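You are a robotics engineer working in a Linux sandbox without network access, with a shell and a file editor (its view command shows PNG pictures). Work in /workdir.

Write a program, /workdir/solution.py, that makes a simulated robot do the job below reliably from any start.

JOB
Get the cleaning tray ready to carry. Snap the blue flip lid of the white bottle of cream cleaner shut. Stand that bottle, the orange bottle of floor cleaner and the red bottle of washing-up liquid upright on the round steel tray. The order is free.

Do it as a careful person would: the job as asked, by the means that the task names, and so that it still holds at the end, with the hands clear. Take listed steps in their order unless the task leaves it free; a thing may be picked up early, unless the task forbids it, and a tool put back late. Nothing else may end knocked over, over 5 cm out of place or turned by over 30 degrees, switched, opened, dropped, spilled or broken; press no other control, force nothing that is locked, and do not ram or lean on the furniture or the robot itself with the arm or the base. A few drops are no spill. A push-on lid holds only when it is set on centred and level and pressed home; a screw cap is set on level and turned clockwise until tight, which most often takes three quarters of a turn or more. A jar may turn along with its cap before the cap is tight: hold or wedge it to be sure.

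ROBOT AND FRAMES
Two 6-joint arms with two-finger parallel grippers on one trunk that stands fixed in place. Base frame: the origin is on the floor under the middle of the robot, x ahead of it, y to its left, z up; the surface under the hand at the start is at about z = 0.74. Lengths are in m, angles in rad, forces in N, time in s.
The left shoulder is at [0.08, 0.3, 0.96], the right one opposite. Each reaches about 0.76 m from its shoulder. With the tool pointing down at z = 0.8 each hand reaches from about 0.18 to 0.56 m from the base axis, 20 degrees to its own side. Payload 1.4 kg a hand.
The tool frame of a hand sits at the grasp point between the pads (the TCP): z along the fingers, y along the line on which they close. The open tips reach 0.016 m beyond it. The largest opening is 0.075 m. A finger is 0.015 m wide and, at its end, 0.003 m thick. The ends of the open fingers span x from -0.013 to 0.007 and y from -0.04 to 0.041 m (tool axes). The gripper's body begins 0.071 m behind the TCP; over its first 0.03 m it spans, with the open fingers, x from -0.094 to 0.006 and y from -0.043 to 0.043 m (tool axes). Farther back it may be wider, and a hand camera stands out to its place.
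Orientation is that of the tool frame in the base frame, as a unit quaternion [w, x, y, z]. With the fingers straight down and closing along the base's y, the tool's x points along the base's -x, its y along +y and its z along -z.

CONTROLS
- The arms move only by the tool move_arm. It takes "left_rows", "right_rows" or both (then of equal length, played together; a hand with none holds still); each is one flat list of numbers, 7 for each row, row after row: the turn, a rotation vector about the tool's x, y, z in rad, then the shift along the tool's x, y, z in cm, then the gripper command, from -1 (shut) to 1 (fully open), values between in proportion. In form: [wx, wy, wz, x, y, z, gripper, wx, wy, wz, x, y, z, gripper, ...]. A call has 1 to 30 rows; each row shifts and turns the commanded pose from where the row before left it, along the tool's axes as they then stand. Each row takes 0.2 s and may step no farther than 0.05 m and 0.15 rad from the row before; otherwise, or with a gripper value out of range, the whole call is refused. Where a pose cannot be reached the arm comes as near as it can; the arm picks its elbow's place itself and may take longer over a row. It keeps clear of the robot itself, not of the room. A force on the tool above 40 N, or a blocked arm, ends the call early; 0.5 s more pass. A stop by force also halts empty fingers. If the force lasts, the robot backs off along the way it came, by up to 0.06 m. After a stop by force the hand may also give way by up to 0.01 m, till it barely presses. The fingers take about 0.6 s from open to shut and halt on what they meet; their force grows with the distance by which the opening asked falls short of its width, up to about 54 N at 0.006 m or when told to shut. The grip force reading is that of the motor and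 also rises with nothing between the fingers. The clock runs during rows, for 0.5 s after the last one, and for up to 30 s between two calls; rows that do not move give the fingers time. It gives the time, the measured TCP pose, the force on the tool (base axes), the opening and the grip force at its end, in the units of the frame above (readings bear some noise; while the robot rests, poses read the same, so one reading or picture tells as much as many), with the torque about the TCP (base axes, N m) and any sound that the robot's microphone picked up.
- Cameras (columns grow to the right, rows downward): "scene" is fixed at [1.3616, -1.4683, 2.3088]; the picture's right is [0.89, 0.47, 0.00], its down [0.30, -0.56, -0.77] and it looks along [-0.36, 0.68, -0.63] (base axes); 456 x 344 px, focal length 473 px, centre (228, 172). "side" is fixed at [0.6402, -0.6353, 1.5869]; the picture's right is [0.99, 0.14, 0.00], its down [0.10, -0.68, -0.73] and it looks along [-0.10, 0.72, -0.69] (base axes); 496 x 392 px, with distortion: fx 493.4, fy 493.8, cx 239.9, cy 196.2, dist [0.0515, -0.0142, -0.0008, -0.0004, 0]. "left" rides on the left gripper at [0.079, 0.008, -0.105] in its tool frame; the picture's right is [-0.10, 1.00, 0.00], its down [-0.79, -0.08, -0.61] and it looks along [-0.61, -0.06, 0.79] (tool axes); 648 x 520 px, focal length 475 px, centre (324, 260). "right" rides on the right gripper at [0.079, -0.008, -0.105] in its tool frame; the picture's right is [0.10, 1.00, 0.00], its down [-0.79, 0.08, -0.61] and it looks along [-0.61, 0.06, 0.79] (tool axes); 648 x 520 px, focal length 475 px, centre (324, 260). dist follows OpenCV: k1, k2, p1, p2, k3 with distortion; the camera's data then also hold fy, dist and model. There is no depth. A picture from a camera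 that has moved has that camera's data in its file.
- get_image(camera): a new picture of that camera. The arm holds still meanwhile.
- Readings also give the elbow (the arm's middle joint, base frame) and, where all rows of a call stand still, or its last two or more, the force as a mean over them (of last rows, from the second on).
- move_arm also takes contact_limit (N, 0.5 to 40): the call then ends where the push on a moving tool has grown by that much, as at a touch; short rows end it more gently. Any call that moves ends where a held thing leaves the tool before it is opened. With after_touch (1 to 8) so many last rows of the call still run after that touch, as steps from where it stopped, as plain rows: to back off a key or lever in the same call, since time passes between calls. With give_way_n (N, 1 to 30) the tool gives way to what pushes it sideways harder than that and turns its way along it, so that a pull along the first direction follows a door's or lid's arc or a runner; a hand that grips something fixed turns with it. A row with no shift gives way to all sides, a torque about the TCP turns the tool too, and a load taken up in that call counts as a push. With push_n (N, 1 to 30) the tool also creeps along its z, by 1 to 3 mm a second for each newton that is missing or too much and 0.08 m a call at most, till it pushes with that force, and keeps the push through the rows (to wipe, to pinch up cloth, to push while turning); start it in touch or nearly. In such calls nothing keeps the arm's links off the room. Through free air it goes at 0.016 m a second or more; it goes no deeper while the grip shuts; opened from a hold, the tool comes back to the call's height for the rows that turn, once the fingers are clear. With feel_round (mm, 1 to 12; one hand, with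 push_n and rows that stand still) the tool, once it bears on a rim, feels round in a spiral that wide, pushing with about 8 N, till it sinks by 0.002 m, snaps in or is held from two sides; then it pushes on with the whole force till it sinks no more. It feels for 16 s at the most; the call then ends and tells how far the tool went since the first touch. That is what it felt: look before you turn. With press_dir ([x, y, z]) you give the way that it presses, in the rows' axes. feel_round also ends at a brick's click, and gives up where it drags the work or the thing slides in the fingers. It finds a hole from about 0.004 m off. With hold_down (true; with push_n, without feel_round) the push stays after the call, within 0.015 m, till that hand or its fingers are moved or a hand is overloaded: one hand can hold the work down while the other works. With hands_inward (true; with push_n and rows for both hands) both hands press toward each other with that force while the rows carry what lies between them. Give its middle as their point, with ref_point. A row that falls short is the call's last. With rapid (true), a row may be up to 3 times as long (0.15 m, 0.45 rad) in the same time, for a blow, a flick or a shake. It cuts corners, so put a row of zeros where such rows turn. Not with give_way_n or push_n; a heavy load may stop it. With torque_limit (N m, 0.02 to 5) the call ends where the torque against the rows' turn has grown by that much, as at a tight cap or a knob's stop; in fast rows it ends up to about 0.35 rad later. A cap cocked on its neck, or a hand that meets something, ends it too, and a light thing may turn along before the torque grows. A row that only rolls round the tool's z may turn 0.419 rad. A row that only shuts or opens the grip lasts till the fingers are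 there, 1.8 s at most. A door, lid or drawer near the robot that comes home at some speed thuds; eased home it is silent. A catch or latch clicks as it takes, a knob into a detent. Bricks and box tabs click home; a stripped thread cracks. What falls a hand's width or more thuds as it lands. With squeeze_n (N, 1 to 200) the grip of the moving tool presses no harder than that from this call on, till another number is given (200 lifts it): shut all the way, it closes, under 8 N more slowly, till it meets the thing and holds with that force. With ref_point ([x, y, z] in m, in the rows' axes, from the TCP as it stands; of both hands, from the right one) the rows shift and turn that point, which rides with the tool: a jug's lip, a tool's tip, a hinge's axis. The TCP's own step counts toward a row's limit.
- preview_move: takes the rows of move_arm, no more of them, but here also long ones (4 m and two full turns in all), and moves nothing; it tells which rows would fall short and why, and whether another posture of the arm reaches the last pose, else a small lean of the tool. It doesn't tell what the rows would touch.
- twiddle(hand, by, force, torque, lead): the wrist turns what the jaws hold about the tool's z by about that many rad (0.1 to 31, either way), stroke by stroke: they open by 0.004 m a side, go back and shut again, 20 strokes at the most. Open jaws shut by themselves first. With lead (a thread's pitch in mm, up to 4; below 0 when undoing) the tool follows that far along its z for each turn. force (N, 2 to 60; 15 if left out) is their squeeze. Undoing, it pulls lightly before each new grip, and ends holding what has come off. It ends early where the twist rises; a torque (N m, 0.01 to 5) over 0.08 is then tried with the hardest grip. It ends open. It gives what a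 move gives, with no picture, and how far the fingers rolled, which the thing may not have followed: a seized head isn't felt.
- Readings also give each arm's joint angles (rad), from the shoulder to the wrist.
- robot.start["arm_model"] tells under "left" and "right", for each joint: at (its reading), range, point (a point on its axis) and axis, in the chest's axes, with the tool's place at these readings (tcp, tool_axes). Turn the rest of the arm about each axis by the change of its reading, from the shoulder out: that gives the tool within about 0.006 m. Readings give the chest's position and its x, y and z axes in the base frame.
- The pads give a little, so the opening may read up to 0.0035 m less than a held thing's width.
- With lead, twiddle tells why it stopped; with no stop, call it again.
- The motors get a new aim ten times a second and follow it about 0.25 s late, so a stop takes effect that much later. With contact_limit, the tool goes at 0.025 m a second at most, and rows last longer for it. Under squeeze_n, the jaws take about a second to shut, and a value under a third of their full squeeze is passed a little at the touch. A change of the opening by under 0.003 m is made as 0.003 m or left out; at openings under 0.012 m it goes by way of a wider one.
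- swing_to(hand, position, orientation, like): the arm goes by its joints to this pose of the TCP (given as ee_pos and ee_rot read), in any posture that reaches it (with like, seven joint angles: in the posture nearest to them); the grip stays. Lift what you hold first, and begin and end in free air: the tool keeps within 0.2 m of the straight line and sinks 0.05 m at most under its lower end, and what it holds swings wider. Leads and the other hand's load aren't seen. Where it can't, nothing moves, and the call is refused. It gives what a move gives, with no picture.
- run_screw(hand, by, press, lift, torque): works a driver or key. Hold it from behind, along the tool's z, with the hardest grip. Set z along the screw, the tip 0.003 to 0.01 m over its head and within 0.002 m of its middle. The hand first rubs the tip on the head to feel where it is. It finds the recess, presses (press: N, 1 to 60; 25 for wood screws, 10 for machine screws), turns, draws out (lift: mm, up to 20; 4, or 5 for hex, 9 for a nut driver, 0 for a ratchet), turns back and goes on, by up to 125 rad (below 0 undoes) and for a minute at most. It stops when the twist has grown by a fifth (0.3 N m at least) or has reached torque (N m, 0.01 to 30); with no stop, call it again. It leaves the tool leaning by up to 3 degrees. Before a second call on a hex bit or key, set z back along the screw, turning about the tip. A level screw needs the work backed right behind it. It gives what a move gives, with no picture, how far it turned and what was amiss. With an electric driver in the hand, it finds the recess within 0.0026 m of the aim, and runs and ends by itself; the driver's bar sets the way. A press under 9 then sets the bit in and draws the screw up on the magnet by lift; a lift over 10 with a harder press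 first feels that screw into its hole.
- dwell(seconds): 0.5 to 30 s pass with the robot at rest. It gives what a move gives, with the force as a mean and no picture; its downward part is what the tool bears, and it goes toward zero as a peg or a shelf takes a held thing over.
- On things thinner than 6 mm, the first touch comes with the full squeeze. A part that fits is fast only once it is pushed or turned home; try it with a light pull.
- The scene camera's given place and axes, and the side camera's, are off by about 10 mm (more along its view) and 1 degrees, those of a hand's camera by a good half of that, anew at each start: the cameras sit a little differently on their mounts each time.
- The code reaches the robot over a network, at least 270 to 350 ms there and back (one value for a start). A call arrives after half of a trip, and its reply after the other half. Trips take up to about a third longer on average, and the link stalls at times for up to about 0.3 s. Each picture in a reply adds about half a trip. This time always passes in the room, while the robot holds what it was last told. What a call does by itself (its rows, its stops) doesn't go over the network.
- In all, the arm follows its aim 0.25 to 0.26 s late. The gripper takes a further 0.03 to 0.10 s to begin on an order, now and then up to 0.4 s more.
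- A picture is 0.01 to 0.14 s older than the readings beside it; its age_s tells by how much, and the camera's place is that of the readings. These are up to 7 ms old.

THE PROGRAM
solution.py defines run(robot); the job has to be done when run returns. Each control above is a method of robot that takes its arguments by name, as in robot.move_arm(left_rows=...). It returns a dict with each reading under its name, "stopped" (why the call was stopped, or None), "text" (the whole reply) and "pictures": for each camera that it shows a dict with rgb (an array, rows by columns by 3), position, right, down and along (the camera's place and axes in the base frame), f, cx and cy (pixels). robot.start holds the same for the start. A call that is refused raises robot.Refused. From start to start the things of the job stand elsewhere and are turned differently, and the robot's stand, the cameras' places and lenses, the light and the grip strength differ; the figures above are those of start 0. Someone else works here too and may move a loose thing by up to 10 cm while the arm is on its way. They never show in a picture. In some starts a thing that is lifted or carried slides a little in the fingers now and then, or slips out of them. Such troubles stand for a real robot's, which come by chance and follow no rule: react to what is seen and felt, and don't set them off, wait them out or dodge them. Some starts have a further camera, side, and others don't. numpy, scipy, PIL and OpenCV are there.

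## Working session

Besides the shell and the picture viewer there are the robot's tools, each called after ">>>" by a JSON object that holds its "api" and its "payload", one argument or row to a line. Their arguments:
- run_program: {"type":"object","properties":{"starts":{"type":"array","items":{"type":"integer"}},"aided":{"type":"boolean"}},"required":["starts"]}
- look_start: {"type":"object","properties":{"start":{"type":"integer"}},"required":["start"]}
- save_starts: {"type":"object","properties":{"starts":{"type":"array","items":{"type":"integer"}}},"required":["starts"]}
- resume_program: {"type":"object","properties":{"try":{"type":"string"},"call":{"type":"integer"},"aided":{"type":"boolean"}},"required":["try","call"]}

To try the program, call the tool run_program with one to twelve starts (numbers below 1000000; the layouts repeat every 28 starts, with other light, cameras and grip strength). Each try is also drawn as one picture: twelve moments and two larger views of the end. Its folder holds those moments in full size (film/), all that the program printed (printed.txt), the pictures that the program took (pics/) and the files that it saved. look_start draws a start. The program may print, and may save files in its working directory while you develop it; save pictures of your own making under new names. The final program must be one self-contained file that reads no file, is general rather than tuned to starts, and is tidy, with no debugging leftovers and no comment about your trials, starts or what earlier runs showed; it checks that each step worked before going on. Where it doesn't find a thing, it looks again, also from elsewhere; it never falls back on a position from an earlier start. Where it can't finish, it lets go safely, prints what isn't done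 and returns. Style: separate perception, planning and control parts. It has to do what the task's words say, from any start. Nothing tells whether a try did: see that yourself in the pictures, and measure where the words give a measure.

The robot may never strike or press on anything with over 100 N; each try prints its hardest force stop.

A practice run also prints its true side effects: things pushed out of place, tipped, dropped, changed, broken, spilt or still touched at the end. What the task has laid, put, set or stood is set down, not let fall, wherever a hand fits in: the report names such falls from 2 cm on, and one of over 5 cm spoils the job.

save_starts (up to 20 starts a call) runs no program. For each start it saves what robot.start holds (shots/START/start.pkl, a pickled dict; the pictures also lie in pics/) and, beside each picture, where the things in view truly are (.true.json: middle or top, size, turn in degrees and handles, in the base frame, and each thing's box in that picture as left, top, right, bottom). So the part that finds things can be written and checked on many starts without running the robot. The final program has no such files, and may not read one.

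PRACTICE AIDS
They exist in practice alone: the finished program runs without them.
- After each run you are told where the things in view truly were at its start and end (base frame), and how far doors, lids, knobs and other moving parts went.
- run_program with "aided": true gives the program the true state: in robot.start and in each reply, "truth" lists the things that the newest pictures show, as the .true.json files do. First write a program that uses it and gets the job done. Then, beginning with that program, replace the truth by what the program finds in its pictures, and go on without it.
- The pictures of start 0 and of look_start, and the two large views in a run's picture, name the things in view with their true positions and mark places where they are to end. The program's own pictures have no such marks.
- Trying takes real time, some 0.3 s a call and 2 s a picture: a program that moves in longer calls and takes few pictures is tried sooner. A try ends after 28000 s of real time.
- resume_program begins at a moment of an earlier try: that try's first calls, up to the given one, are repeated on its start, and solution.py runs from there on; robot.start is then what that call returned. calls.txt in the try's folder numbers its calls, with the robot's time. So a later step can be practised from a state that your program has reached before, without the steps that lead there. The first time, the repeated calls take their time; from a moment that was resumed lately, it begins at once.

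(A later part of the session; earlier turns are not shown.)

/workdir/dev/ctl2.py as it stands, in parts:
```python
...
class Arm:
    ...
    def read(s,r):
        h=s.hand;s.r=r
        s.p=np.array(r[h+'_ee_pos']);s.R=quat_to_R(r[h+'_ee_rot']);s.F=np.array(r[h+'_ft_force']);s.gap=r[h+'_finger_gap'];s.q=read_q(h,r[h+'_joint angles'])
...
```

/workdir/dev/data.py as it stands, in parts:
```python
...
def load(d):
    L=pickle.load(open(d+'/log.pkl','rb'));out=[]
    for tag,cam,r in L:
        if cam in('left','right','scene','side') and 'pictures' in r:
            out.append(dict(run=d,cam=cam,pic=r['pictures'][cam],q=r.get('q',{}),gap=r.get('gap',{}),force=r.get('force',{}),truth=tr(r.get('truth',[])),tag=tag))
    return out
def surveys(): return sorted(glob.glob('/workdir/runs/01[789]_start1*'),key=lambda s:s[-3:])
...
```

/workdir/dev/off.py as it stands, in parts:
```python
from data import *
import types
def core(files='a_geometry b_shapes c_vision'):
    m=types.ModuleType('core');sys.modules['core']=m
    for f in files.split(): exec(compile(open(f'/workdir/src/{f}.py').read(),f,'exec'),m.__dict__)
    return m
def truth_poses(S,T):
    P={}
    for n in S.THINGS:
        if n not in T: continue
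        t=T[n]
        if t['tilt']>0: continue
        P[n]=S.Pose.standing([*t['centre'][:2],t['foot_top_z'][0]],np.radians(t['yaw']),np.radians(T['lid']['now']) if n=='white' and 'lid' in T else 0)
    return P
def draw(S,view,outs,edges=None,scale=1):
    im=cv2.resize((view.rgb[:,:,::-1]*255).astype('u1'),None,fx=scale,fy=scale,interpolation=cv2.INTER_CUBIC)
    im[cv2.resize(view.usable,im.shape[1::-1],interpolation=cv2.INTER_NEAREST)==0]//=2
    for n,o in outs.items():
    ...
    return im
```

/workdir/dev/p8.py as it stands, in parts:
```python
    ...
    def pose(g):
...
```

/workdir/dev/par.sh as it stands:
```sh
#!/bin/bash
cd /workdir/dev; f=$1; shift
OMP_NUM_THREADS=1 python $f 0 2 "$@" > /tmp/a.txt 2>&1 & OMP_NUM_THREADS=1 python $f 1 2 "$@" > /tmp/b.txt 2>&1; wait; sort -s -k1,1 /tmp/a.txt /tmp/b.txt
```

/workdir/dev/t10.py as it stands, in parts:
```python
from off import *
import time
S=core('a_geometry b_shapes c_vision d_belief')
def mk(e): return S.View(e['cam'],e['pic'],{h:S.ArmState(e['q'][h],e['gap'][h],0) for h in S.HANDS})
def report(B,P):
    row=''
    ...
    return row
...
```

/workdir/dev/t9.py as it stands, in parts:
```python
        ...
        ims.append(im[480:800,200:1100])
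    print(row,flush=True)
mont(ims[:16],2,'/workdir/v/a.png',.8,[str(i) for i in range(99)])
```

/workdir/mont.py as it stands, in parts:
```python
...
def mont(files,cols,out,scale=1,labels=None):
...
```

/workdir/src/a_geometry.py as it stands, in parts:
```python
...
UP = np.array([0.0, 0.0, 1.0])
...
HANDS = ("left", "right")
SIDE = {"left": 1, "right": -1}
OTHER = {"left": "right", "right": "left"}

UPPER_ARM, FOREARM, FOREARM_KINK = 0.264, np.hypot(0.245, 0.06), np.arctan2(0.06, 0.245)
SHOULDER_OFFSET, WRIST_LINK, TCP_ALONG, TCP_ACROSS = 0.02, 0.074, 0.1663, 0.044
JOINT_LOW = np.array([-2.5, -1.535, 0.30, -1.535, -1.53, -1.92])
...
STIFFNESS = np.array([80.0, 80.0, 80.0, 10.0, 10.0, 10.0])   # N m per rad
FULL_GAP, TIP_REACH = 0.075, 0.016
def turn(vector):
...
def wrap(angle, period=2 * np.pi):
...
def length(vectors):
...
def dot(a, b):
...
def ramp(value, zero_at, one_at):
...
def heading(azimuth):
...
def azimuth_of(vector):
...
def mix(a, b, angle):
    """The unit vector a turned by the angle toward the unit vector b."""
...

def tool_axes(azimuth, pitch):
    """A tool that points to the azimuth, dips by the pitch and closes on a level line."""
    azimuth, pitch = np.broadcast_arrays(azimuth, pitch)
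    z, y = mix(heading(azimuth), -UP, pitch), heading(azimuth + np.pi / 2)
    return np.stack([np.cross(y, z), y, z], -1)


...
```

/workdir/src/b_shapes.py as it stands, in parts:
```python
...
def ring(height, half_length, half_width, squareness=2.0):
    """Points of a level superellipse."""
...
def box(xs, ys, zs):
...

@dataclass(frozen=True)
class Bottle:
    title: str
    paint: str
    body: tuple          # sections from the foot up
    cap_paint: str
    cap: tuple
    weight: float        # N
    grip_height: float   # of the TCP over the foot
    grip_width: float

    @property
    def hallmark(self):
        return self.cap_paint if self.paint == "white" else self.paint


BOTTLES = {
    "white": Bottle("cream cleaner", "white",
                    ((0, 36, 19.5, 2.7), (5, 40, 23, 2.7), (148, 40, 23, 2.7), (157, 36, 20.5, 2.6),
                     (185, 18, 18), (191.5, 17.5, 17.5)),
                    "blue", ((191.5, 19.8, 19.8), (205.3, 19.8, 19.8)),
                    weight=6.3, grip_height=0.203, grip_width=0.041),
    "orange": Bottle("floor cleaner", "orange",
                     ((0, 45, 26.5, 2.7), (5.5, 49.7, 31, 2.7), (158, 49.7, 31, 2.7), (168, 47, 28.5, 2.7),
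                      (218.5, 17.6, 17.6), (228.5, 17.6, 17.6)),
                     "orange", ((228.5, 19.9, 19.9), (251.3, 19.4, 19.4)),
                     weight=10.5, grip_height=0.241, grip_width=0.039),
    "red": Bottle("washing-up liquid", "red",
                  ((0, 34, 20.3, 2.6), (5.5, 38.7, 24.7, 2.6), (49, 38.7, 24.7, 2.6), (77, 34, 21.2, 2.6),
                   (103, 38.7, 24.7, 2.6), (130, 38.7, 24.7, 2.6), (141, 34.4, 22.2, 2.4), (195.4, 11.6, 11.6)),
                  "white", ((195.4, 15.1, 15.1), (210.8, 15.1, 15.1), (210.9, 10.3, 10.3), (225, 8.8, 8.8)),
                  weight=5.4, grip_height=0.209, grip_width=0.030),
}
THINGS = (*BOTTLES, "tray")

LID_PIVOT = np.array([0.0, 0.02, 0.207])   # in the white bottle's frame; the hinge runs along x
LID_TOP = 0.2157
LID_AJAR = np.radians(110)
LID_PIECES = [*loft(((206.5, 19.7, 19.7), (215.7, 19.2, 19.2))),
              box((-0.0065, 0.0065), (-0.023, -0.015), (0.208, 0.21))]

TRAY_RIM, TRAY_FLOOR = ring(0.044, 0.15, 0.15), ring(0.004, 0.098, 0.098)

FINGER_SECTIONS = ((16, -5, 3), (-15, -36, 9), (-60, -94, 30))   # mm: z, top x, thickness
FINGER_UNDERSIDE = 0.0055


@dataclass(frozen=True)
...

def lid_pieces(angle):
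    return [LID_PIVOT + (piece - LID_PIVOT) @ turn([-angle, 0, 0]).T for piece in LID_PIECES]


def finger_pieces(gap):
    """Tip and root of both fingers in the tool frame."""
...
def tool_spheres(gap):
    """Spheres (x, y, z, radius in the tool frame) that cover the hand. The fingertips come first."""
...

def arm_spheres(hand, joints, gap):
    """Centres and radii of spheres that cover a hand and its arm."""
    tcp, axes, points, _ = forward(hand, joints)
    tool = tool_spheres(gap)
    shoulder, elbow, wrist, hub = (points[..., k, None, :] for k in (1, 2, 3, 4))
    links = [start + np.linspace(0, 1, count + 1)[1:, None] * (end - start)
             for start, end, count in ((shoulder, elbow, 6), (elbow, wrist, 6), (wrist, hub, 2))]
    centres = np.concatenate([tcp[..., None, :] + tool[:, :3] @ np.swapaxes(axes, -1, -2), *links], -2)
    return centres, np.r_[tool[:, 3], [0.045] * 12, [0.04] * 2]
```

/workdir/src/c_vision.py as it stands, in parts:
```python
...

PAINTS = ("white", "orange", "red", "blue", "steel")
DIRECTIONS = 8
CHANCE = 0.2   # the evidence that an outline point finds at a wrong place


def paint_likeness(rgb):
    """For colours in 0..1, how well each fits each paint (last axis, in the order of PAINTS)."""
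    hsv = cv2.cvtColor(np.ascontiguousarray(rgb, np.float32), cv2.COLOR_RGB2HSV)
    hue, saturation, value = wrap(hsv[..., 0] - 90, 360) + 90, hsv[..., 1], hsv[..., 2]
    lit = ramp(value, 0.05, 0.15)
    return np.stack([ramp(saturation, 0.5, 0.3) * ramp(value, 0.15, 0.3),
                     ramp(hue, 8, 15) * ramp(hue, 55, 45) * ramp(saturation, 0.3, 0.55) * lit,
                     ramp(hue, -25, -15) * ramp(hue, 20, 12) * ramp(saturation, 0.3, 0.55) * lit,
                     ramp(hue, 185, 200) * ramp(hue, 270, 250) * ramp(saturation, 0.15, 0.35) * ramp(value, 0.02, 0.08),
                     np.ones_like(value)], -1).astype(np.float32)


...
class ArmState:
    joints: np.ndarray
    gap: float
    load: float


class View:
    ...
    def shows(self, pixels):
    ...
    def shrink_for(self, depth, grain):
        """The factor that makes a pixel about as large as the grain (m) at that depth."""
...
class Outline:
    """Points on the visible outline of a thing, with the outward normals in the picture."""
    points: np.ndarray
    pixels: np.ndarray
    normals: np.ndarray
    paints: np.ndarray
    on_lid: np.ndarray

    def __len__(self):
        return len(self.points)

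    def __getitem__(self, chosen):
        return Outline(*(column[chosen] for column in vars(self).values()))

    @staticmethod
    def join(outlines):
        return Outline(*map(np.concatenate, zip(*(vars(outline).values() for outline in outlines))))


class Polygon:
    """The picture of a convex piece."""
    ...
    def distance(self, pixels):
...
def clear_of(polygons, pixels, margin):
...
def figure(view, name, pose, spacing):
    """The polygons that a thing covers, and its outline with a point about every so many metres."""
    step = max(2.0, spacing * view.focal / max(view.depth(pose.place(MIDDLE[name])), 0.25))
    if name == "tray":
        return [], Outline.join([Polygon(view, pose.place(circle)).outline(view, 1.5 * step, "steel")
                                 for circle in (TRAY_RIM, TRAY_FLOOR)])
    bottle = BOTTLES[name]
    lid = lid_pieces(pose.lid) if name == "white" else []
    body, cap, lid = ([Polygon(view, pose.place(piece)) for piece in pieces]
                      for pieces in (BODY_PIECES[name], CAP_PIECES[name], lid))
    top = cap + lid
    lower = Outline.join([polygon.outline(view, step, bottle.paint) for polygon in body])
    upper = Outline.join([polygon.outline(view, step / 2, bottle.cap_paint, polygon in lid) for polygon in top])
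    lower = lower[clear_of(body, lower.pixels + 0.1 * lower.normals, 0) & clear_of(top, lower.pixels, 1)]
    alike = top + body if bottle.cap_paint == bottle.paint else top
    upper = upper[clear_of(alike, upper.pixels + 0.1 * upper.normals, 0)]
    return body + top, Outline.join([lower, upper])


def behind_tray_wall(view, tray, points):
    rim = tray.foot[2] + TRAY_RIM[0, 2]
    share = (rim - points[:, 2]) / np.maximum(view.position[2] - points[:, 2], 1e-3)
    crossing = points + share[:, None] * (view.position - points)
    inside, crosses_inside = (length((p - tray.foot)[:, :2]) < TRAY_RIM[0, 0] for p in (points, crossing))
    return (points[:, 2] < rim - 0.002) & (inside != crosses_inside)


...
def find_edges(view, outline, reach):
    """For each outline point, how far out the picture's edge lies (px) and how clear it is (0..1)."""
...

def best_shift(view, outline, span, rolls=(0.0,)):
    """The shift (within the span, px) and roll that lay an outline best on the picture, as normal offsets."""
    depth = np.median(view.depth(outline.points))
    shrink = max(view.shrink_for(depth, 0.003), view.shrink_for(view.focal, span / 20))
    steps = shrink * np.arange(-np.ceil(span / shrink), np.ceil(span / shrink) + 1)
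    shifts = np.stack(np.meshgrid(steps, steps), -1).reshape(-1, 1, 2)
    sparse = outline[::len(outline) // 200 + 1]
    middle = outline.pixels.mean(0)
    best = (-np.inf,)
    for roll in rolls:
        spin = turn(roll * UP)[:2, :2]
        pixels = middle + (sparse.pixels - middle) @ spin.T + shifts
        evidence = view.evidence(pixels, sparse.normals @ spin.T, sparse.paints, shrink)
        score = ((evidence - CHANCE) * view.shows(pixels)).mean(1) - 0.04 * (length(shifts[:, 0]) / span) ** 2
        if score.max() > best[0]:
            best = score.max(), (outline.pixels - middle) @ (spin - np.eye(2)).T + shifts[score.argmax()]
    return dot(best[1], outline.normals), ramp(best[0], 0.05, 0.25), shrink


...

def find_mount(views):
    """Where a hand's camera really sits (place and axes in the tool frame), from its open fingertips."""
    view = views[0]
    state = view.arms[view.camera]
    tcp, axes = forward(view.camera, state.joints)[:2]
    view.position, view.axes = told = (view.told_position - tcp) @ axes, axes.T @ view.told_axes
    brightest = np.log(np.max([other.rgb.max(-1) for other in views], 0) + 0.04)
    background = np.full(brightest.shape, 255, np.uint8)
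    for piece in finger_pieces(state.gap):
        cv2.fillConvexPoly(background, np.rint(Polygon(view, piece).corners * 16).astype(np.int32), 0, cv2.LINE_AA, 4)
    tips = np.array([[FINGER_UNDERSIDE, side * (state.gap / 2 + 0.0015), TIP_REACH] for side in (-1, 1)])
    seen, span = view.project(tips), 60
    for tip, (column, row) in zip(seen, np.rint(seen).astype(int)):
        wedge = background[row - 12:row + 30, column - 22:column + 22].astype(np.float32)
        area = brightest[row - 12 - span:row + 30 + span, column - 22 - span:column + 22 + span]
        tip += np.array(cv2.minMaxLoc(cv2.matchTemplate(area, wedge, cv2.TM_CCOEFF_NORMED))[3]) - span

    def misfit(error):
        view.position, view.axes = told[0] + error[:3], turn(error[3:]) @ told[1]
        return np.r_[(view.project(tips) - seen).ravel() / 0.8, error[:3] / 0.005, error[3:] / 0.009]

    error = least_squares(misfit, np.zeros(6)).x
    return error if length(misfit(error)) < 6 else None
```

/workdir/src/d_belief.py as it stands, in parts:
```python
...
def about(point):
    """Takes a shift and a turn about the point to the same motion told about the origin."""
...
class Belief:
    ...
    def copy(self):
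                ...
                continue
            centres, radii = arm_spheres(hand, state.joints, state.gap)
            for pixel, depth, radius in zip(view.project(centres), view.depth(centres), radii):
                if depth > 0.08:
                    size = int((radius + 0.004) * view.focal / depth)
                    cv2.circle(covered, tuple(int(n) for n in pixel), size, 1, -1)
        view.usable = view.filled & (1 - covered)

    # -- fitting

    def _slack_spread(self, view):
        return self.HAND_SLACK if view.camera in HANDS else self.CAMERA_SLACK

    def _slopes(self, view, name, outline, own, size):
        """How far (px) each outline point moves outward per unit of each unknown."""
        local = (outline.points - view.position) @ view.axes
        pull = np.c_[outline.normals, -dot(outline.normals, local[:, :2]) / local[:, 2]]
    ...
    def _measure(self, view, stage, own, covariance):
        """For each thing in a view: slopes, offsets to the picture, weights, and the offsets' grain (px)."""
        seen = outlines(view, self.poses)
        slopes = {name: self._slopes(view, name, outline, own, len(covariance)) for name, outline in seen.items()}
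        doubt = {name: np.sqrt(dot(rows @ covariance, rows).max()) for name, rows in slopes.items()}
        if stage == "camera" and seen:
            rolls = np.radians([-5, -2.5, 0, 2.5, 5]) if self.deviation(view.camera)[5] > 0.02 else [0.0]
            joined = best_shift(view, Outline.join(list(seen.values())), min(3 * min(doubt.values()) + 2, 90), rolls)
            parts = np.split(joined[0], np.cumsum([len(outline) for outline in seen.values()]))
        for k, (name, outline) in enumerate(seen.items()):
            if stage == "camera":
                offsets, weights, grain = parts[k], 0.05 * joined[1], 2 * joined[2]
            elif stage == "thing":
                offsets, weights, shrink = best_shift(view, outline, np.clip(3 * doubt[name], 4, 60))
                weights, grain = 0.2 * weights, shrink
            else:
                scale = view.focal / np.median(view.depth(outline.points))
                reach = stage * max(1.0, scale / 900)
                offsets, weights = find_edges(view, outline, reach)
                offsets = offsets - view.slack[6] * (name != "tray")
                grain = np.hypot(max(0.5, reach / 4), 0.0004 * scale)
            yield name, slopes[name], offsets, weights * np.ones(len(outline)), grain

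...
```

```bash
cd /workdir && mkdir -p old && cp -r src old/src1 && python - <<'EOF'
import re
p='/workdir/src/a_geometry.py';s=open(p).read()
s=s[:s.index('def tool_axes')]
s=s.replace('''OTHER = {"left": "right", "right": "left"}
''','''OTHER = {"left": "right", "right": "left"}
BASE = {hand: np.array([0.06, 0.3 * SIDE[hand], 0.96]) for hand in HANDS}
''')
s+='''@dataclass(frozen=True)
class Pose:
    """A frame, or an array of frames. The cream cleaner's also tells how far its lid is open."""
    origin: np.ndarray
    axes: np.ndarray
    lid: float = 0.0

    @classmethod
    def standing(cls, foot, yaw=0.0, lid=0.0):
        x = heading(yaw)
        return cls(np.asarray(foot, float), np.stack([x, np.cross(UP, x), UP + 0 * x], -1), lid)

    @classmethod
    def of_stance(cls, stance):
        """A stance is x, y, z, azimuth and downward pitch of a tool that closes on a level line."""
        z, y = mix(heading(stance[..., 3]), -UP, stance[..., 4]), heading(stance[..., 3] + np.pi / 2)
        return cls(stance[..., :3], np.stack([np.cross(y, z), y, z], -1))

    @property
    def stance(self):
        azimuth = azimuth_of(self.axes[:, 1]) - np.pi / 2
        return np.r_[self.origin, wrap(azimuth), np.arctan2(-self.axes[2, 2], self.axes[:, 2] @ heading(azimuth))]

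    @property
    def yaw(self):
        return azimuth_of(self.axes[..., 0])

    @property
    def tilt(self):
        return np.arccos(np.clip(self.axes[2, 2], -1, 1))

    def place(self, points):
        points = np.asarray(points)
        return (self.origin[..., None, :] if points.ndim > 1 else self.origin) + points @ np.swapaxes(self.axes, -1, -2)

    def inverse(self):
        return Pose(-self.origin @ self.axes, self.axes.T)

    def __matmul__(self, other):
        return Pose(self.place(other.origin), self.axes @ other.axes, other.lid)


def forward(base, q):
    """The tool's pose, and a point on and the direction of each joint's axis."""
    q = np.moveaxis(np.asarray(q, float), -1, 0)
    out, across = heading(q[0]), heading(q[0] + np.pi / 2)
    upper = np.pi / 2 - q[1]
    shoulder = base + SHOULDER_OFFSET * out
    elbow = shoulder + UPPER_ARM * mix(out, UP, upper)
    wrist = elbow + FOREARM * mix(out, UP, upper - q[2] + FOREARM_KINK)
    link = mix(out, UP, upper - q[2] - q[3])
    under = np.cross(across, link)
    hub = wrist + WRIST_LINK * link
    z = mix(link, across, q[4])
    x = mix(under, np.cross(z, under), q[5])
    tool = Pose(hub + TCP_ALONG * z + TCP_ACROSS * x, np.stack([x, np.cross(z, x), z], -1))
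    return (tool, np.stack([base + 0 * out, shoulder, elbow, wrist, hub, hub], -2),
            np.stack([UP + 0 * out, across, across, across, -under, z], -2))


def inverse(base, tool):
    """Joint angles for a tool pose, and how much farther the arm could reach (m, below 0 where it falls short)."""
    x, z = tool.axes[..., 0], tool.axes[..., 2]
    hub = tool.origin - TCP_ALONG * z - TCP_ACROSS * x - base
    azimuth = azimuth_of(hub)
    out, across = heading(azimuth), heading(azimuth + np.pi / 2)
    rise = np.arctan2(z[..., 2], dot(z, out))
    link = mix(out, UP, rise)
    wrist = hub - WRIST_LINK * link
    far, high = dot(wrist, out) - SHOULDER_OFFSET, wrist[..., 2]
    cosine = (far ** 2 + high ** 2 - UPPER_ARM ** 2 - FOREARM ** 2) / (2 * UPPER_ARM * FOREARM)
    bend = np.arccos(np.clip(cosine, -1, np.cos(JOINT_LOW[2] - FOREARM_KINK)))
    upper = np.arctan2(high, far) + np.arctan2(FOREARM * np.sin(bend), UPPER_ARM + FOREARM * np.cos(bend))
    under = np.cross(across, link)
    joints = np.stack([azimuth, np.pi / 2 - upper, FOREARM_KINK + bend, wrap(upper - bend - FOREARM_KINK - rise),
                       np.arcsin(np.clip(dot(z, across), -1, 1)),
                       np.arctan2(dot(x, np.cross(z, under)), dot(x, under))], -1)
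    return joints, UPPER_ARM + FOREARM - np.hypot(far, high)


def lead_for(base, joints, force, at=(0.0, 0.0, 0.0)):
    """How far the soft joints must be commanded ahead to exert the force at a point of the tool."""
    tool, points, directions = forward(base, joints)
    return dot(directions, np.cross(tool.place(at)[..., None, :] - points, force)) / STIFFNESS
'''
open(p,'w').write(s)

p='/workdir/src/b_shapes.py';s=open(p).read()
a=s.index('@dataclass(frozen=True)\nclass Pose');b=s.index('def lid_pieces')
s=s[:a]+s[b:]
s=s[:s.index('def arm_spheres')]+'''def arm_spheres(base, joints, gap):
    """Centres and radii of spheres that cover a hand and its arm."""
    tool, points, _ = forward(base, joints)
    hand = tool_spheres(gap)
    shoulder, elbow, wrist, hub = (points[..., k, None, :] for k in (1, 2, 3, 4))
    links = [start + np.linspace(0, 1, count + 1)[1:, None] * (end - start)
             for start, end, count in ((shoulder, elbow, 6), (elbow, wrist, 6), (wrist, hub, 2))]
    return np.concatenate([tool.place(hand[:, :3]), *links], -2), np.r_[hand[:, 3], [0.045] * 12, [0.04] * 2]
'''
s=s.replace('grip_height=0.209','grip_height=0.206')
s=s.replace('''TRAY_RIM, TRAY_FLOOR = ring(0.044, 0.15, 0.15), ring(0.004, 0.098, 0.098)
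''','''TRAY_RADIUS, TRAY_HEIGHT, FLOOR_RADIUS, FLOOR_HEIGHT = 0.15, 0.044, 0.098, 0.004
TRAY_RINGS = ring(TRAY_HEIGHT, TRAY_RADIUS, TRAY_RADIUS), ring(FLOOR_HEIGHT, FLOOR_RADIUS, FLOOR_RADIUS)

SHELF_CORNER = np.array([0.16, 0.433, 0.857])   # of the trunk that carries the arms
''')
open(p,'w').write(s)

p='/workdir/src/c_vision.py';s=open(p).read()
s=s.replace('.foot','.origin').replace('foot=','origin=').replace('(TRAY_RIM, TRAY_FLOOR)','TRAY_RINGS').replace('TRAY_RIM[0, 2]','TRAY_HEIGHT').replace('TRAY_RIM[0, 0]','TRAY_RADIUS')
s=s.replace('''    gap: float
    load: float
''','''    gap: float
''')
s=s[:s.index('def find_mount')]+'''def find_mount(views):
    """How far a hand's camera sits off its told mount (shift and turn, tool axes), from its open fingers."""
    view = copy.copy(views[0])
    view.rgb = np.max([other.rgb for other in views], 0)   # the dark fingers stay, all else turns bright
    state = view.arms[view.camera]
    tool = forward(BASE[view.camera], state.joints)[0]
    told = tool.inverse() @ Pose(view.told_position, view.told_axes)

    def project(error, points):
        view.position, view.axes = told.origin + error[:3], turn(error[3:]) @ told.axes
        return view.project(points)

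    def fit(misfit):
        return least_squares(lambda error: np.r_[misfit(error), error / MOUNT_SPREAD], np.zeros(6), loss="soft_l1").x

    tips = np.array([[FINGER_UNDERSIDE, side * (state.gap / 2 + 0.0015), TIP_REACH] for side in (-1, 1)])
    seen, span = project(np.zeros(6), tips), 60
    brightness, background = np.log(view.rgb.max(-1) + 0.04), np.full_like(view.filled, 255)
    for piece in finger_pieces(state.gap):
        cv2.fillConvexPoly(background, np.rint(Polygon(view, piece).corners * 16).astype(np.int32), 0, cv2.LINE_AA, 4)
    for tip, (column, row) in zip(seen, np.rint(seen).astype(int)):
        wedge = background[row - 12:row + 30, column - 22:column + 22].astype(np.float32)
        area = brightness[row - 12 - span:row + 30 + span, column - 22 - span:column + 22 + span]
        tip += np.array(cv2.minMaxLoc(cv2.matchTemplate(area, wedge, cv2.TM_CCOEFF_NORMED))[3]) - span
    error = fit(lambda error: (project(error, tips) - seen).ravel() / 2)
    for reach in (10, 6, 3):
        project(error, tips)
        polygons = [Polygon(view, piece) for piece in finger_pieces(state.gap)]
        outline = Outline.join([polygon.outline(view, 6, "steel") for polygon in polygons])
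        outline = outline[view.shows(outline.pixels) & (outline.points[:, 2] > -0.03)
                          & clear_of(polygons, outline.pixels + outline.normals, 0)]
        offsets, clear = find_edges(view, outline, reach)
        error = fit(lambda error: clear * (dot(project(error, outline.points) - outline.pixels, outline.normals) - offsets))
    return error if np.mean(clear * (np.abs(offsets) < 1.5)) > 0.4 else None
'''
s=s.replace('''CHANCE = 0.2   # the evidence that an outline point finds at a wrong place
''','''CHANCE = 0.2   # the evidence that an outline point finds at a wrong place
MOUNT_SPREAD = np.r_[[0.005] * 3, [0.009] * 3]
''')
open(p,'w').write(s)

p='/workdir/src/d_belief.py';s=open(p).read()
s=s.replace('.foot','.origin')
a=s.index('    @staticmethod\n    def _hand_model');b=s.index('    # -- fitting')
s=s[:a]+'''    def _hand_error(self, view):
        """The told tool pose, its believed shift and turn, and how these depend on the hand's unknowns."""
        tool, points, directions = forward(BASE[view.camera], view.arms[view.camera].joints)
        model = np.zeros((6, 10))
        model[:3, :6], model[3:, :6] = 0.2 * np.cross(directions, tool.origin - points).T, directions.T
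        model[3:, 6] = directions[1] * (length((points[3] - points[0])[:2]) - 0.2)   # sag with the reach
        model[:3, 7:] = tool.axes
        return tool, 0.06 * model[:, 6] + model @ self.errors[self.block[view.camera]] + view.slack[:6], model

    def tool_pose(self, view):
        """Where the hand that took a picture really was."""
        told, error, _ = self._hand_error(view)
        return Pose(told.origin + error[:3], turn(error[3:]) @ told.axes)

    def aim(self, view):
        """Sets a view's camera to its believed pose. Gives how that moves with its errors and with its slack."""
        if view.camera in HANDS:
            (tool, error, model), mount = self._hand_error(view), self.mounts[view.camera]
            pivot, turned = tool.origin, turn(tool.axes @ mount[3:]) @ view.told_axes
            offset = view.told_position + tool.axes @ mount[:3] - pivot
        else:
            pivot, offset, turned = view.told_position, np.zeros(3), view.told_axes
            error, model = self.errors[self.block[view.camera]] + view.slack[:6], np.eye(6)
        view.position, view.axes = pivot + error[:3] + turn(error[3:]) @ offset, turn(error[3:]) @ turned
        return about(pivot) @ model, about(pivot)

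    def mask_robot(self, view):
        self.aim(view)
        covered = np.zeros_like(view.filled)
        for hand, state in view.arms.items():
            if hand == view.camera:
                for piece in finger_pieces(state.gap) + [PALM]:
                    corners = np.rint(Polygon(view, self.tool_pose(view).place(piece)).corners).astype(np.int32)
                    cv2.fillConvexPoly(covered, corners, 1)
                    cv2.polylines(covered, [corners], True, 1, 13)
                continue
            centres, radii = arm_spheres(BASE[hand], state.joints, state.gap)
            for pixel, depth, radius in zip(view.project(centres), view.depth(centres), radii):
                if depth > 0.08:
                    size = int((radius + 0.004) * view.focal / depth)
                    cv2.circle(covered, tuple(int(n) for n in pixel), size, 1, -1)
        view.usable = view.filled & (1 - covered)

'''+s[b:]
open(p,'w').write(s)
p='/workdir/src/b_shapes.py';s=open(p).read()
s=s.replace('''FINGER_UNDERSIDE = 0.0055
''','''FINGER_UNDERSIDE = 0.0055
PALM = box((-0.094, 0.007), (-0.06, 0.06), (-0.085, -0.058))
''')
open(p,'w').write(s)
EOF
sed -i 's/\.foot/.origin/g; s/,e\[.gap.\]\[h\],0)/,e["gap"][h])/' dev/t9.py dev/t10.py dev/t11.py
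python - <<'EOF'
p='/workdir/dev/t9.py';s=open(p).read()
s=s[:s.index('        v=vs[0]')]+"    print(row,flush=True)\n"
open(p,'w').write(s)
EOF
dev/par.sh t9.py
```

```text
112  left [-5.3  6.6  2.2  0.1  1.1 -0.2]  right [-3.6  1.6  8.6  0.1  0.8 -0.1]
113  left [-4.4 -3.7  5.4  1.5  0.8  1.7]  right [-3.3  3.2 -0.9  0.5  0.9 -0.2]
114  left [ 4.3 -5.5 -9.2 -0.3  2.3  0.5]  right [-8.7 -5.5  7.1  0.3  1.2 -0.4]
115  left [ 5.  -3.7 -2.6  0.1  1.6 -0.3]  right [-9.5  3.   8.5 -0.9  2.4 -0.4]
116  left [-4.9  0.5 -2.2 -0.3  1.2  0. ]  right [-5.3 12.9  1.3  2.2  1.2  3.3]
117  left [-7.9  1.6  9.5 -0.4  0.5 -1. ]  right [ 3.9 -8.7 -8.  -0.7  1.5 -1.8]
118  left [-8.6  1.5  4.2  0.1  1.3  0.3]  right [-2.2  5.6 -2.1  0.2  1.6 -0.1]
119  left [-13.4  -1.    8.   -0.3   1.7   0.4]  right [-8.7 -0.6  5.8  0.2  1.  -0.2]
120  left [  2.5  -5.8 -11.4  -2.3   0.2  -1.8]  right [-2.1 17.5 -4.9  2.2  2.8  5.5]
121  left [-2.3  6.4  5.3  1.9  1.6  2.9]  right [-10.4   3.7   1.6   0.6   0.8  -0.3]
122  left [ 1.9 -0.8 -6.  -0.1  1.8 -0.3]  right [-6.8 -2.  -0.2 -0.9  1.6 -1.3]
123  left [-10.6   4.2  12.1  -0.1   0.9   0.1]  right [-0.8 -0.6  3.2  0.1  2.1 -0.5]
124  left [-1.   7.  -2.   0.8  1.4  1. ]  right [ 0.7  8.1 -1.9  0.4  0.6  0.4]
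125  left [-3.3 -5.  10.1  0.2  1.9  0.1]  right [-7.4  0.4 -3.8 -0.3  1.1 -1.3]
126  left [ 2.6  4.  -3.6 -0.4  1.7 -0.3]  right [-4.4 -0.8 -2.2 -0.3  0.8 -0.3]
127  left [-8.  -3.3 -1.5 -0.2  1.4  0.4]  right [-9.7  0.6  1.2 -0.5  1.3 -0.9]
128  left [-8.1  7.1  3.9  1.3  1.8  2.2]  right [-3.2  1.9  1.5  0.3  1.8 -0.1]
129  left [  1.3  -7.6 -14.2  -0.6   1.8  -0.6]  right [-0.4  0.7  2.3  0.8  1.3 -0.1]
130  left [-5.7 -4.2 -8.8  0.4  1.3 -0.3]  right [ 5.9 -2.6 -4.7 -0.7  2.3 -1.6]
131  left [-3.9  5.9  4.2  1.3  1.6  2.1]  right [-2.4  2.5  0.6  0.3  1.2  0.6]
132  left [-0.3 14.3  5.4  1.2  1.8  2.5]  right [-11.5  -1.6   6.9  -0.7   1.5   0.1]
133  left [-6.2  6.3  4.6 -0.   1.3  0.8]  right [ 3.4 -1.8 -3.3 -0.1  1.3  0.1]
134  left [-9.   0.5  5.8  0.1  1.7  0.5]  right [ 3.3 -5.4  0.7 -1.6  1.6 -2.4]
135  left [-6.2 12.8  8.3  1.6  1.8  2.1]  right [ -3.5 -10.4   0.9  -1.1   1.9  -2.4]
136  left [ 0.9  9.6 10.7  0.7  1.4  1.9]  right [-0.3 -5.5  0.  -1.   1.6 -1.6]
137  left None  right [ 2.7 -0.5 -1.3 -0.1  1.9 -1. ]
138  left [-10.7   0.6  16.   -0.4   1.    0.5]  right [  2.3  -0.4 -10.2  -0.7   0.9  -1.2]
139  left [-0.5  7.8  2.1  0.9  2.   2.5]  right [-9.8 -7.6  8.  -2.2  0.5 -2.6]
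```

```bash
cd /workdir && cat > dev/t13.py <<'EOF'
from t10 import *
ims=[];lab=[]
for k,h in((0,'left'),(4,'right'),(8,'right'),(8,'left'),(25,'left'),(20,'left')):
    d=surveys()[k];vs=[mk(e) for e in load(d) if e['cam']==h];m=S.find_mount(vs);v=vs[0]
    tool=S.forward(S.BASE[h],v.arms[h].joints)[0];told=tool.inverse()@S.Pose(v.told_position,v.told_axes)
    if m is None: m=np.zeros(6)
    v.position,v.axes=told.origin+m[:3],S.turn(m[3:])@told.axes
    im=(np.max([x.rgb for x in vs],0)[:,:,::-1]**.6*255).astype('u1').copy();im=cv2.resize(im,None,fx=2,fy=2,interpolation=cv2.INTER_CUBIC)
    for p in S.finger_pieces(.075)[::2]:
        for c in S.Polygon(v,p).corners: cv2.circle(im,tuple(np.rint(c*2+.5).astype(int).tolist()),2,(0,255,0),-1)
    ims+=[im[330:720,170:500],im[330:720,850:1180]];lab+=[d[-3:]+h,str(v.arms[h].gap)]
mont(ims,4,'/workdir/v/a.png',1,lab)
EOF
cd dev; python t13.py
```

```text
(no output)
```

View /workdir/v/a.png

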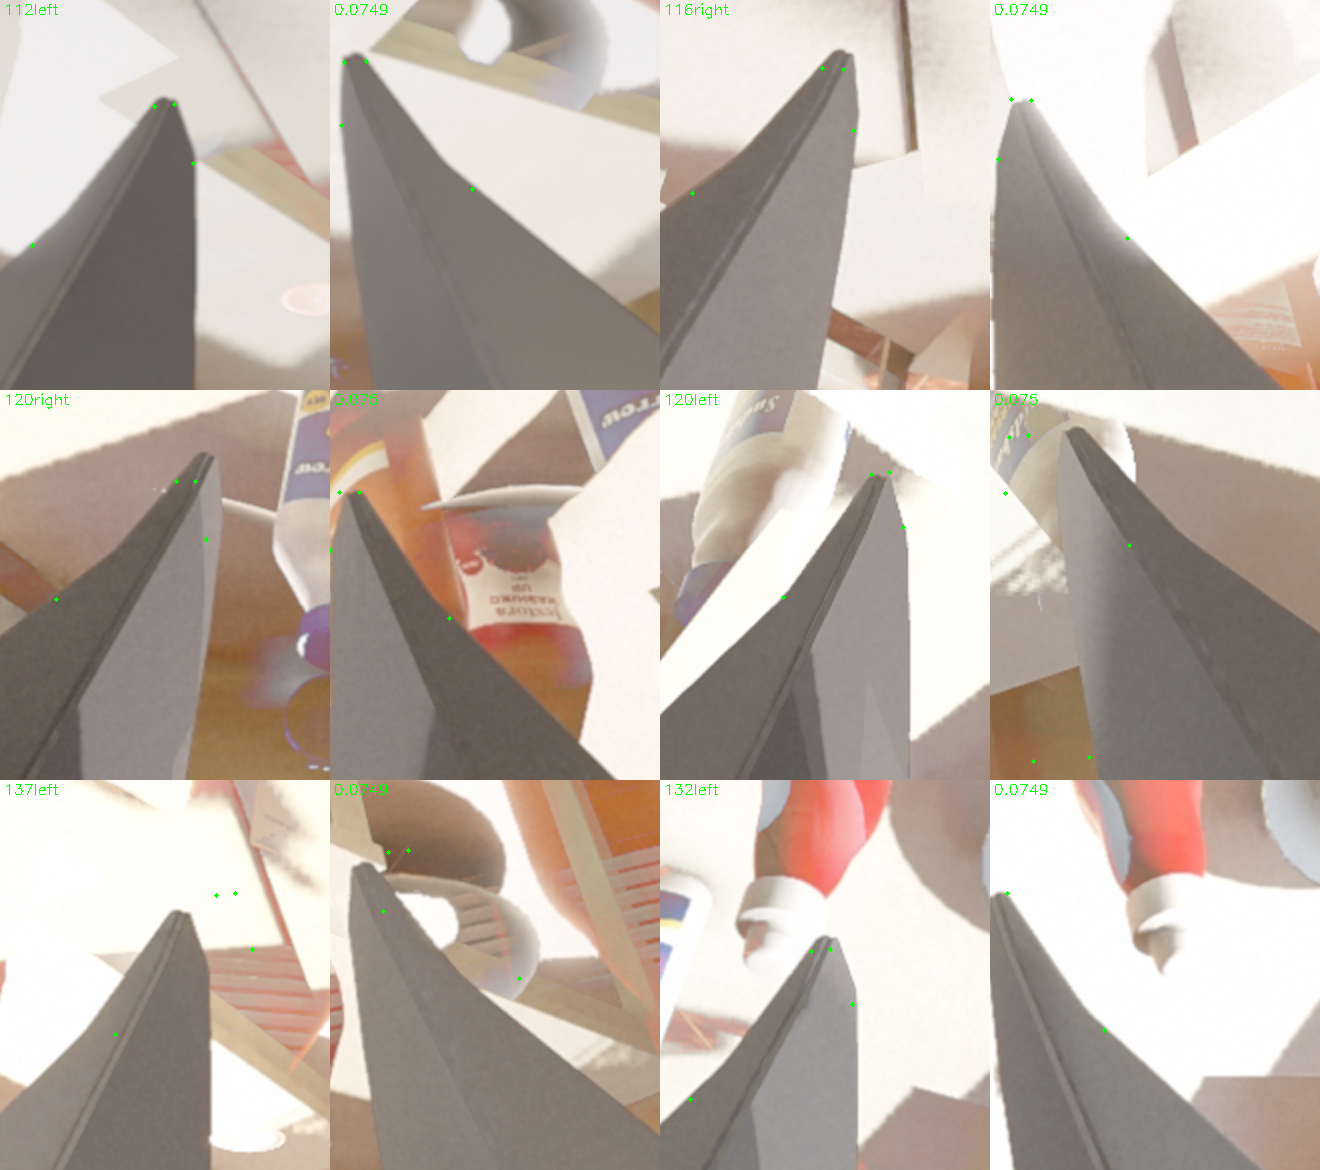

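```bash
cd /workdir && python - <<'EOF'
p='/workdir/src/c_vision.py';s=open(p).read()
s=s[:s.index('def find_mount')]+'''def finger_outlines(view, gap):
    """The outline of the front part of each finger, for a view whose camera is given in the tool frame."""
    pieces = finger_pieces(gap)
    for finger in (pieces[:2], pieces[2:]):
        polygons = [Polygon(view, piece) for piece in finger]
        outline = Outline.join([polygon.outline(view, 4, "dark") for polygon in polygons])
        yield outline[view.shows(outline.pixels) & (outline.points[:, 2] > -0.025)
                      & clear_of(polygons, outline.pixels + outline.normals, 0)]


def find_mount(views):
    """How far a hand's camera sits off its told mount (shift and turn, tool axes), from its open fingers."""
    view = copy.copy(views[0])
    view.rgb = np.max([other.rgb for other in views], 0)   # the dark fingers stay, all else turns bright
    view.reduced = {}
    state = view.arms[view.camera]
    told = forward(BASE[view.camera], state.joints)[0].inverse() @ Pose(view.told_position, view.told_axes)

    def aim(error):
        view.position, view.axes = told.origin + error[:3], turn(error[3:]) @ told.axes
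        return view

    def misfit(error):
        moved = dot(aim(error).project(outline.points) - outline.pixels, outline.normals)
        return np.r_[0.3 * weights * np.arcsinh(moved - offsets), error / MOUNT_SPREAD]

    error = np.zeros(6)
    for reach in (60, 25, 8, 5, 3):
        fingers = list(finger_outlines(aim(error), state.gap))
        outline = Outline.join(fingers)
        if reach > 10:
            offsets, weights = np.concatenate([best_shift(view, finger, reach, 0.0005)[0] for finger in fingers]), 0.5
        else:
            offsets, weights = find_edges(view, outline, reach)
        error = least_squares(misfit, error, x_scale=MOUNT_SPREAD).x
    return error if np.mean(weights * (np.abs(offsets) < 1.5)) > 0.4 else None
'''
s=s.replace('_layers','reduced')
s=s.replace('PAINTS = ("white", "orange", "red", "blue", "steel")','PAINTS = ("white", "orange", "red", "blue", "dark", "steel")')
s=s.replace('''                     np.ones_like(value)], -1)''','''                     ramp(value, 0.6, 0.4) * ramp(saturation, 0.5, 0.3),
                     np.ones_like(value)], -1)''')
s=s.replace('def best_shift(view, outline, span, rolls=(0.0,)):','def best_shift(view, outline, span, grain=0.003, rolls=(0.0,)):').replace('view.shrink_for(depth, 0.003)','view.shrink_for(depth, grain)')
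open(p,'w').write(s)
p='/workdir/src/d_belief.py';s=open(p).read()
s=s.replace('+ 2, 90), rolls)','+ 2, 90), rolls=rolls)')
open(p,'w').write(s)
EOF
cat > dev/t14.py <<'EOF'
from t10 import *
D=[]
for d in surveys():
  for h in S.HANDS:
    vs=[mk(e) for e in load(d) if e['cam']==h];m=S.find_mount(vs);v=vs[0];v.rgb=np.max([x.rgb for x in vs],0)
    if m is None: print(d,h,None);continue
    told=S.forward(S.BASE[h],v.arms[h].joints)[0].inverse()@S.Pose(v.told_position,v.told_axes)
    v.position,v.axes=told.origin+m[:3],S.turn(m[3:])@told.axes
    o=S.Outline.join(list(S.finger_outlines(v,v.arms[h].gap)));off,w=S.find_edges(v,o,6);px=(o.pixels+off[:,None]*o.normals)[w>.5]
    v.rgb=None;D.append([v,told,m,px,v.arms[h].gap])
M=np.array([x[2] for x in D]);print(M.mean(0)*1000,M.std(0)*1000)
def setp(p): S.FINGER_SECTIONS=((p[0],p[1],p[2]),(p[3],p[4],p[5]),(-60,p[6],p[7]));S.FINGER_UNDERSIDE=p[8]/1000
def res(x,m):
    v,told,_,px,gap=x;v.position,v.axes=told.origin+m[:3],S.turn(m[3:])@told.axes
    return np.r_[.3*np.arcsinh(np.min([S.Polygon(v,q).distance(px) for q in S.finger_pieces(gap)],0)),m/S.MOUNT_SPREAD]
p=np.array([16,-5,3,-15,-36,9,-94,30,5.5])
for it in range(6):
    H=np.eye(9)/np.array([.3,3,1,10,10,5,10,10,1])**2;g=np.zeros(9);tot=0
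    for x in D:
        setp(p);r=res(x,x[2]);Jm=np.stack([(res(x,x[2]+1e-5*e)-r)/1e-5 for e in np.eye(6)],1);Jp=[]
        for e in np.eye(9): setp(p+.02*e);Jp.append((res(x,x[2])-r)/.02)
        Jp=np.stack(Jp,1);A=np.linalg.pinv(Jm);Q=Jp-Jm@A@Jp;H+=Q.T@Q;g-=Q.T@r;x.append((A@r,A@Jp));tot+=np.mean(r[:-6]**2)
    dp=np.linalg.solve(H,g);p=p+dp
    for x in D: a,b=x.pop();x[2]=x[2]-a-b@dp
    print(p.round(1),np.sqrt(tot/len(D))/.3)
M=np.array([x[2] for x in D]);print(M.mean(0)*1000,M.std(0)*1000)
EOF
cd dev; OMP_NUM_THREADS=1 python t14.py
```

```text
/workdir/runs/017_start117 right None
/workdir/runs/017_start119 right None
/workdir/runs/018_start128 left None
/workdir/runs/018_start130 right None
/workdir/runs/018_start131 right None
/workdir/runs/019_start135 right None
[-1.6729  1.012   2.1102 -0.2863  5.2648 -0.2236] [5.083  3.517  5.7102 4.5554 2.0237 3.7957]
[ 15.9  -4.6   2.2 -15.7 -26.7   8.7 -69.6  30.    8.3] 1.1448231564853477
[ 15.6  -3.8   2.1 -13.9 -26.    8.  -48.2  27.8   9.1] 0.7485982938199807
[ 15.4  -3.5   2.2 -12.8 -25.1   7.5 -52.9  27.6   9.2] 0.5748163128949395
[ 15.2  -3.7   2.3 -12.4 -24.8   7.3 -53.1  27.4   9. ] 0.49960680837090166
[ 15.1  -3.8   2.4 -12.1 -24.7   7.3 -53.1  27.3   8.7] 0.4850315141392699
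[ 15.   -3.9   2.5 -12.  -24.5   7.3 -53.1  27.2   8.6] 0.48121461902963847
[1.4793 1.1155 0.9965 0.1037 0.9265 0.4757] [5.0821 3.5871 5.9238 4.8205 2.6947 3.7551]
```

```bash
cd /workdir && sed -i 's/^FINGER_SECTIONS = .*/FINGER_SECTIONS = ((16, -5.4, 2.5), (-11, -26, 7.3), (-60, -56, 27.5))   # mm: z, top x, thickness/; s/^FINGER_UNDERSIDE = .*/FINGER_UNDERSIDE = 0.007/' src/b_shapes.py && sed -i 's/ramp(value, 0.6, 0.4) \* ramp(saturation, 0.5, 0.3)/ramp(value, 0.8, 0.55) * ramp(saturation, 0.6, 0.4)/' src/c_vision.py && sed -i 's/^    return error if np.mean(weights \* (np.abs(offsets) < 1.5)) > 0.4 else None/    print(round(np.mean(weights * (np.abs(offsets) < 1.5)),2),end=" ")\n&/' src/c_vision.py && dev/par.sh t9.py | sort -k3 | cut -c1-150; sed -i '/^    print(round(np.mean/d' src/c_vision.py
```

```text
0.92 0.91 112  left [-2.2  6.6  2.3  0.  -0.1 -0.1]  right [-1.3  1.5  8.7  0.1  0.1 -0.2]
0.94 0.95 113  left [-1.4 -8.7  4.8  0.6 -0.1 -0.1]  right [-0.4  2.7 -0.9  0.3 -0.  -0.4]
0.95 0.92 114  left [ 9.3 -5.4 -8.  -0.3  0.2  0.4]  right [-5.8 -4.9  7.3  0.4  0.1 -0.2]
0.89 0.93 115  left [ 8.8 -2.9 -1.7  0.2  0.1  0.1]  right [-4.4  5.1 10.1 -0.1 -0.  -0.1]
0.94 0.87 116  left [-1.9  0.8 -1.6 -0.2  0.1  0.2]  right [-1.8  3.2  0.8  0.2  0.  -0.2]
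0.92 0.82 117  left [-6.2  4.   9.8  0.  -0.1  0. ]  right [  9.8  -4.1 -10.3  -0.2  -0.1   0. ]
0.94 0.95 118  left [-5.5  0.7  4.3 -0.   0.2  0.1]  right [ 1.6  5.3 -1.5  0.1  0.1 -0.2]
0.9 0.93 119  left [-10.1  -1.2   8.6  -0.4   0.4   0.3]  right [-6.1 -0.6  6.   0.2  0.1 -0.3]
0.9 0.89 120  left [-3.7 -2.7  2.5 -0.3 -0.1  0.3]  right [ 5.1  2.5 -6.6 -0.1  0.2  0.1]
0.93 0.86 121  left [ 2.8 -1.9  4.1  0.4  0.  -0.2]  right [-7.4  3.   1.3  0.4 -0.2 -0.5]
0.89 0.9 122  left [ 6.1  0.3 -5.   0.1  0.1  0.1]  right [-2.8  1.8 -0.3 -0.1  0.1  0. ]
0.92 0.92 123  left [-8.1  3.8 12.2 -0.2  0.   0. ]  right [ 3.4  0.1  3.9  0.3  0.3 -0.2]
0.93 0.92 124  left [ 3.5  3.5 -2.6  0.2 -0.  -0.2]  right [ 2.9  6.3 -1.7  0.  -0.  -0.3]
0.93 0.95 125  left [ 0.1 -5.1 11.   0.2  0.4  0.1]  right [-4.   2.9 -3.7  0.2 -0.  -0.3]
0.88 0.87 126  left [ 6.4  5.3 -3.1 -0.3  0.1  0.3]  right [-1.8  0.2 -2.2 -0.   0.  -0. ]
0.94 0.9 127  left [-4.3 -3.7 -1.1 -0.2  0.1  0.2]  right [-5.9  3.1  0.8 -0.1 -0.  -0. ]
0.91 0.93 128  left [-3.1  1.   2.9  0.1  0.2 -0. ]  right [ 0.6  1.6  2.   0.2  0.2 -0.2]
0.94 0.93 129  left [  5.9  -4.9 -13.7  -0.2   0.1   0.3]  right [ 2.6 -0.2  2.8  0.5  0.1 -0.4]
0.94 0.89 130  left [-2.2 -4.2 -8.2  0.4 -0.  -0.3]  right [11.5  1.7 -4.3 -0.1  0.2 -0. ]
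0.89 0.85 131  left [ 0.6 -0.1  3.4  0.2  0.2 -0.1]  right [ 0.9  0.7  0.5 -0.  -0.  -0.1]
0.86 0.92 132  left [ 5.3  7.8  4.8 -0.   0.1  0.1]  right [-8.1 -0.7  7.1 -0.4  0.2  0.3]
0.89 0.93 133  left [-2.2  4.8  4.3 -0.3 -0.1  0.3]  right [ 6.8 -2.  -2.7 -0.1  0.  -0. ]
0.9 0.94 134  left [-5.4 -0.5  6.1 -0.1  0.3  0.1]  right [ 8.3  1.5 -0.  -0.5 -0.   0.1]
0.91 0.74 135  left [-0.9  6.5  7.4  0.3  0.2 -0.2]  right [ 2.8 -3.7 -1.6 -0.2  0.   0.2]
0.95 0.89 136  left [ 4.9  4.9 10.4 -0.1  0.2  0.1]  right [ 4.3 -0.9 -0.2 -0.2  0.  -0. ]
0.92 0.91 137  left [ 0.2  4.9  3.9 -0.7  0.   0.3]  right [ 6.8  1.3 -0.3  0.2  0.3 -0.3]
0.92 0.94 138  left [-8.2 -0.1 16.  -0.5  0.1  0.2]  right [  6.    2.8 -10.7  -0.1  -0.2  -0.2]
0.94 0.93 139  left [ 4.6  1.7  2.  -0.2  0.2  0.3]  right [-5.9  0.4  5.9 -0.4 -0.4  0.2]
```

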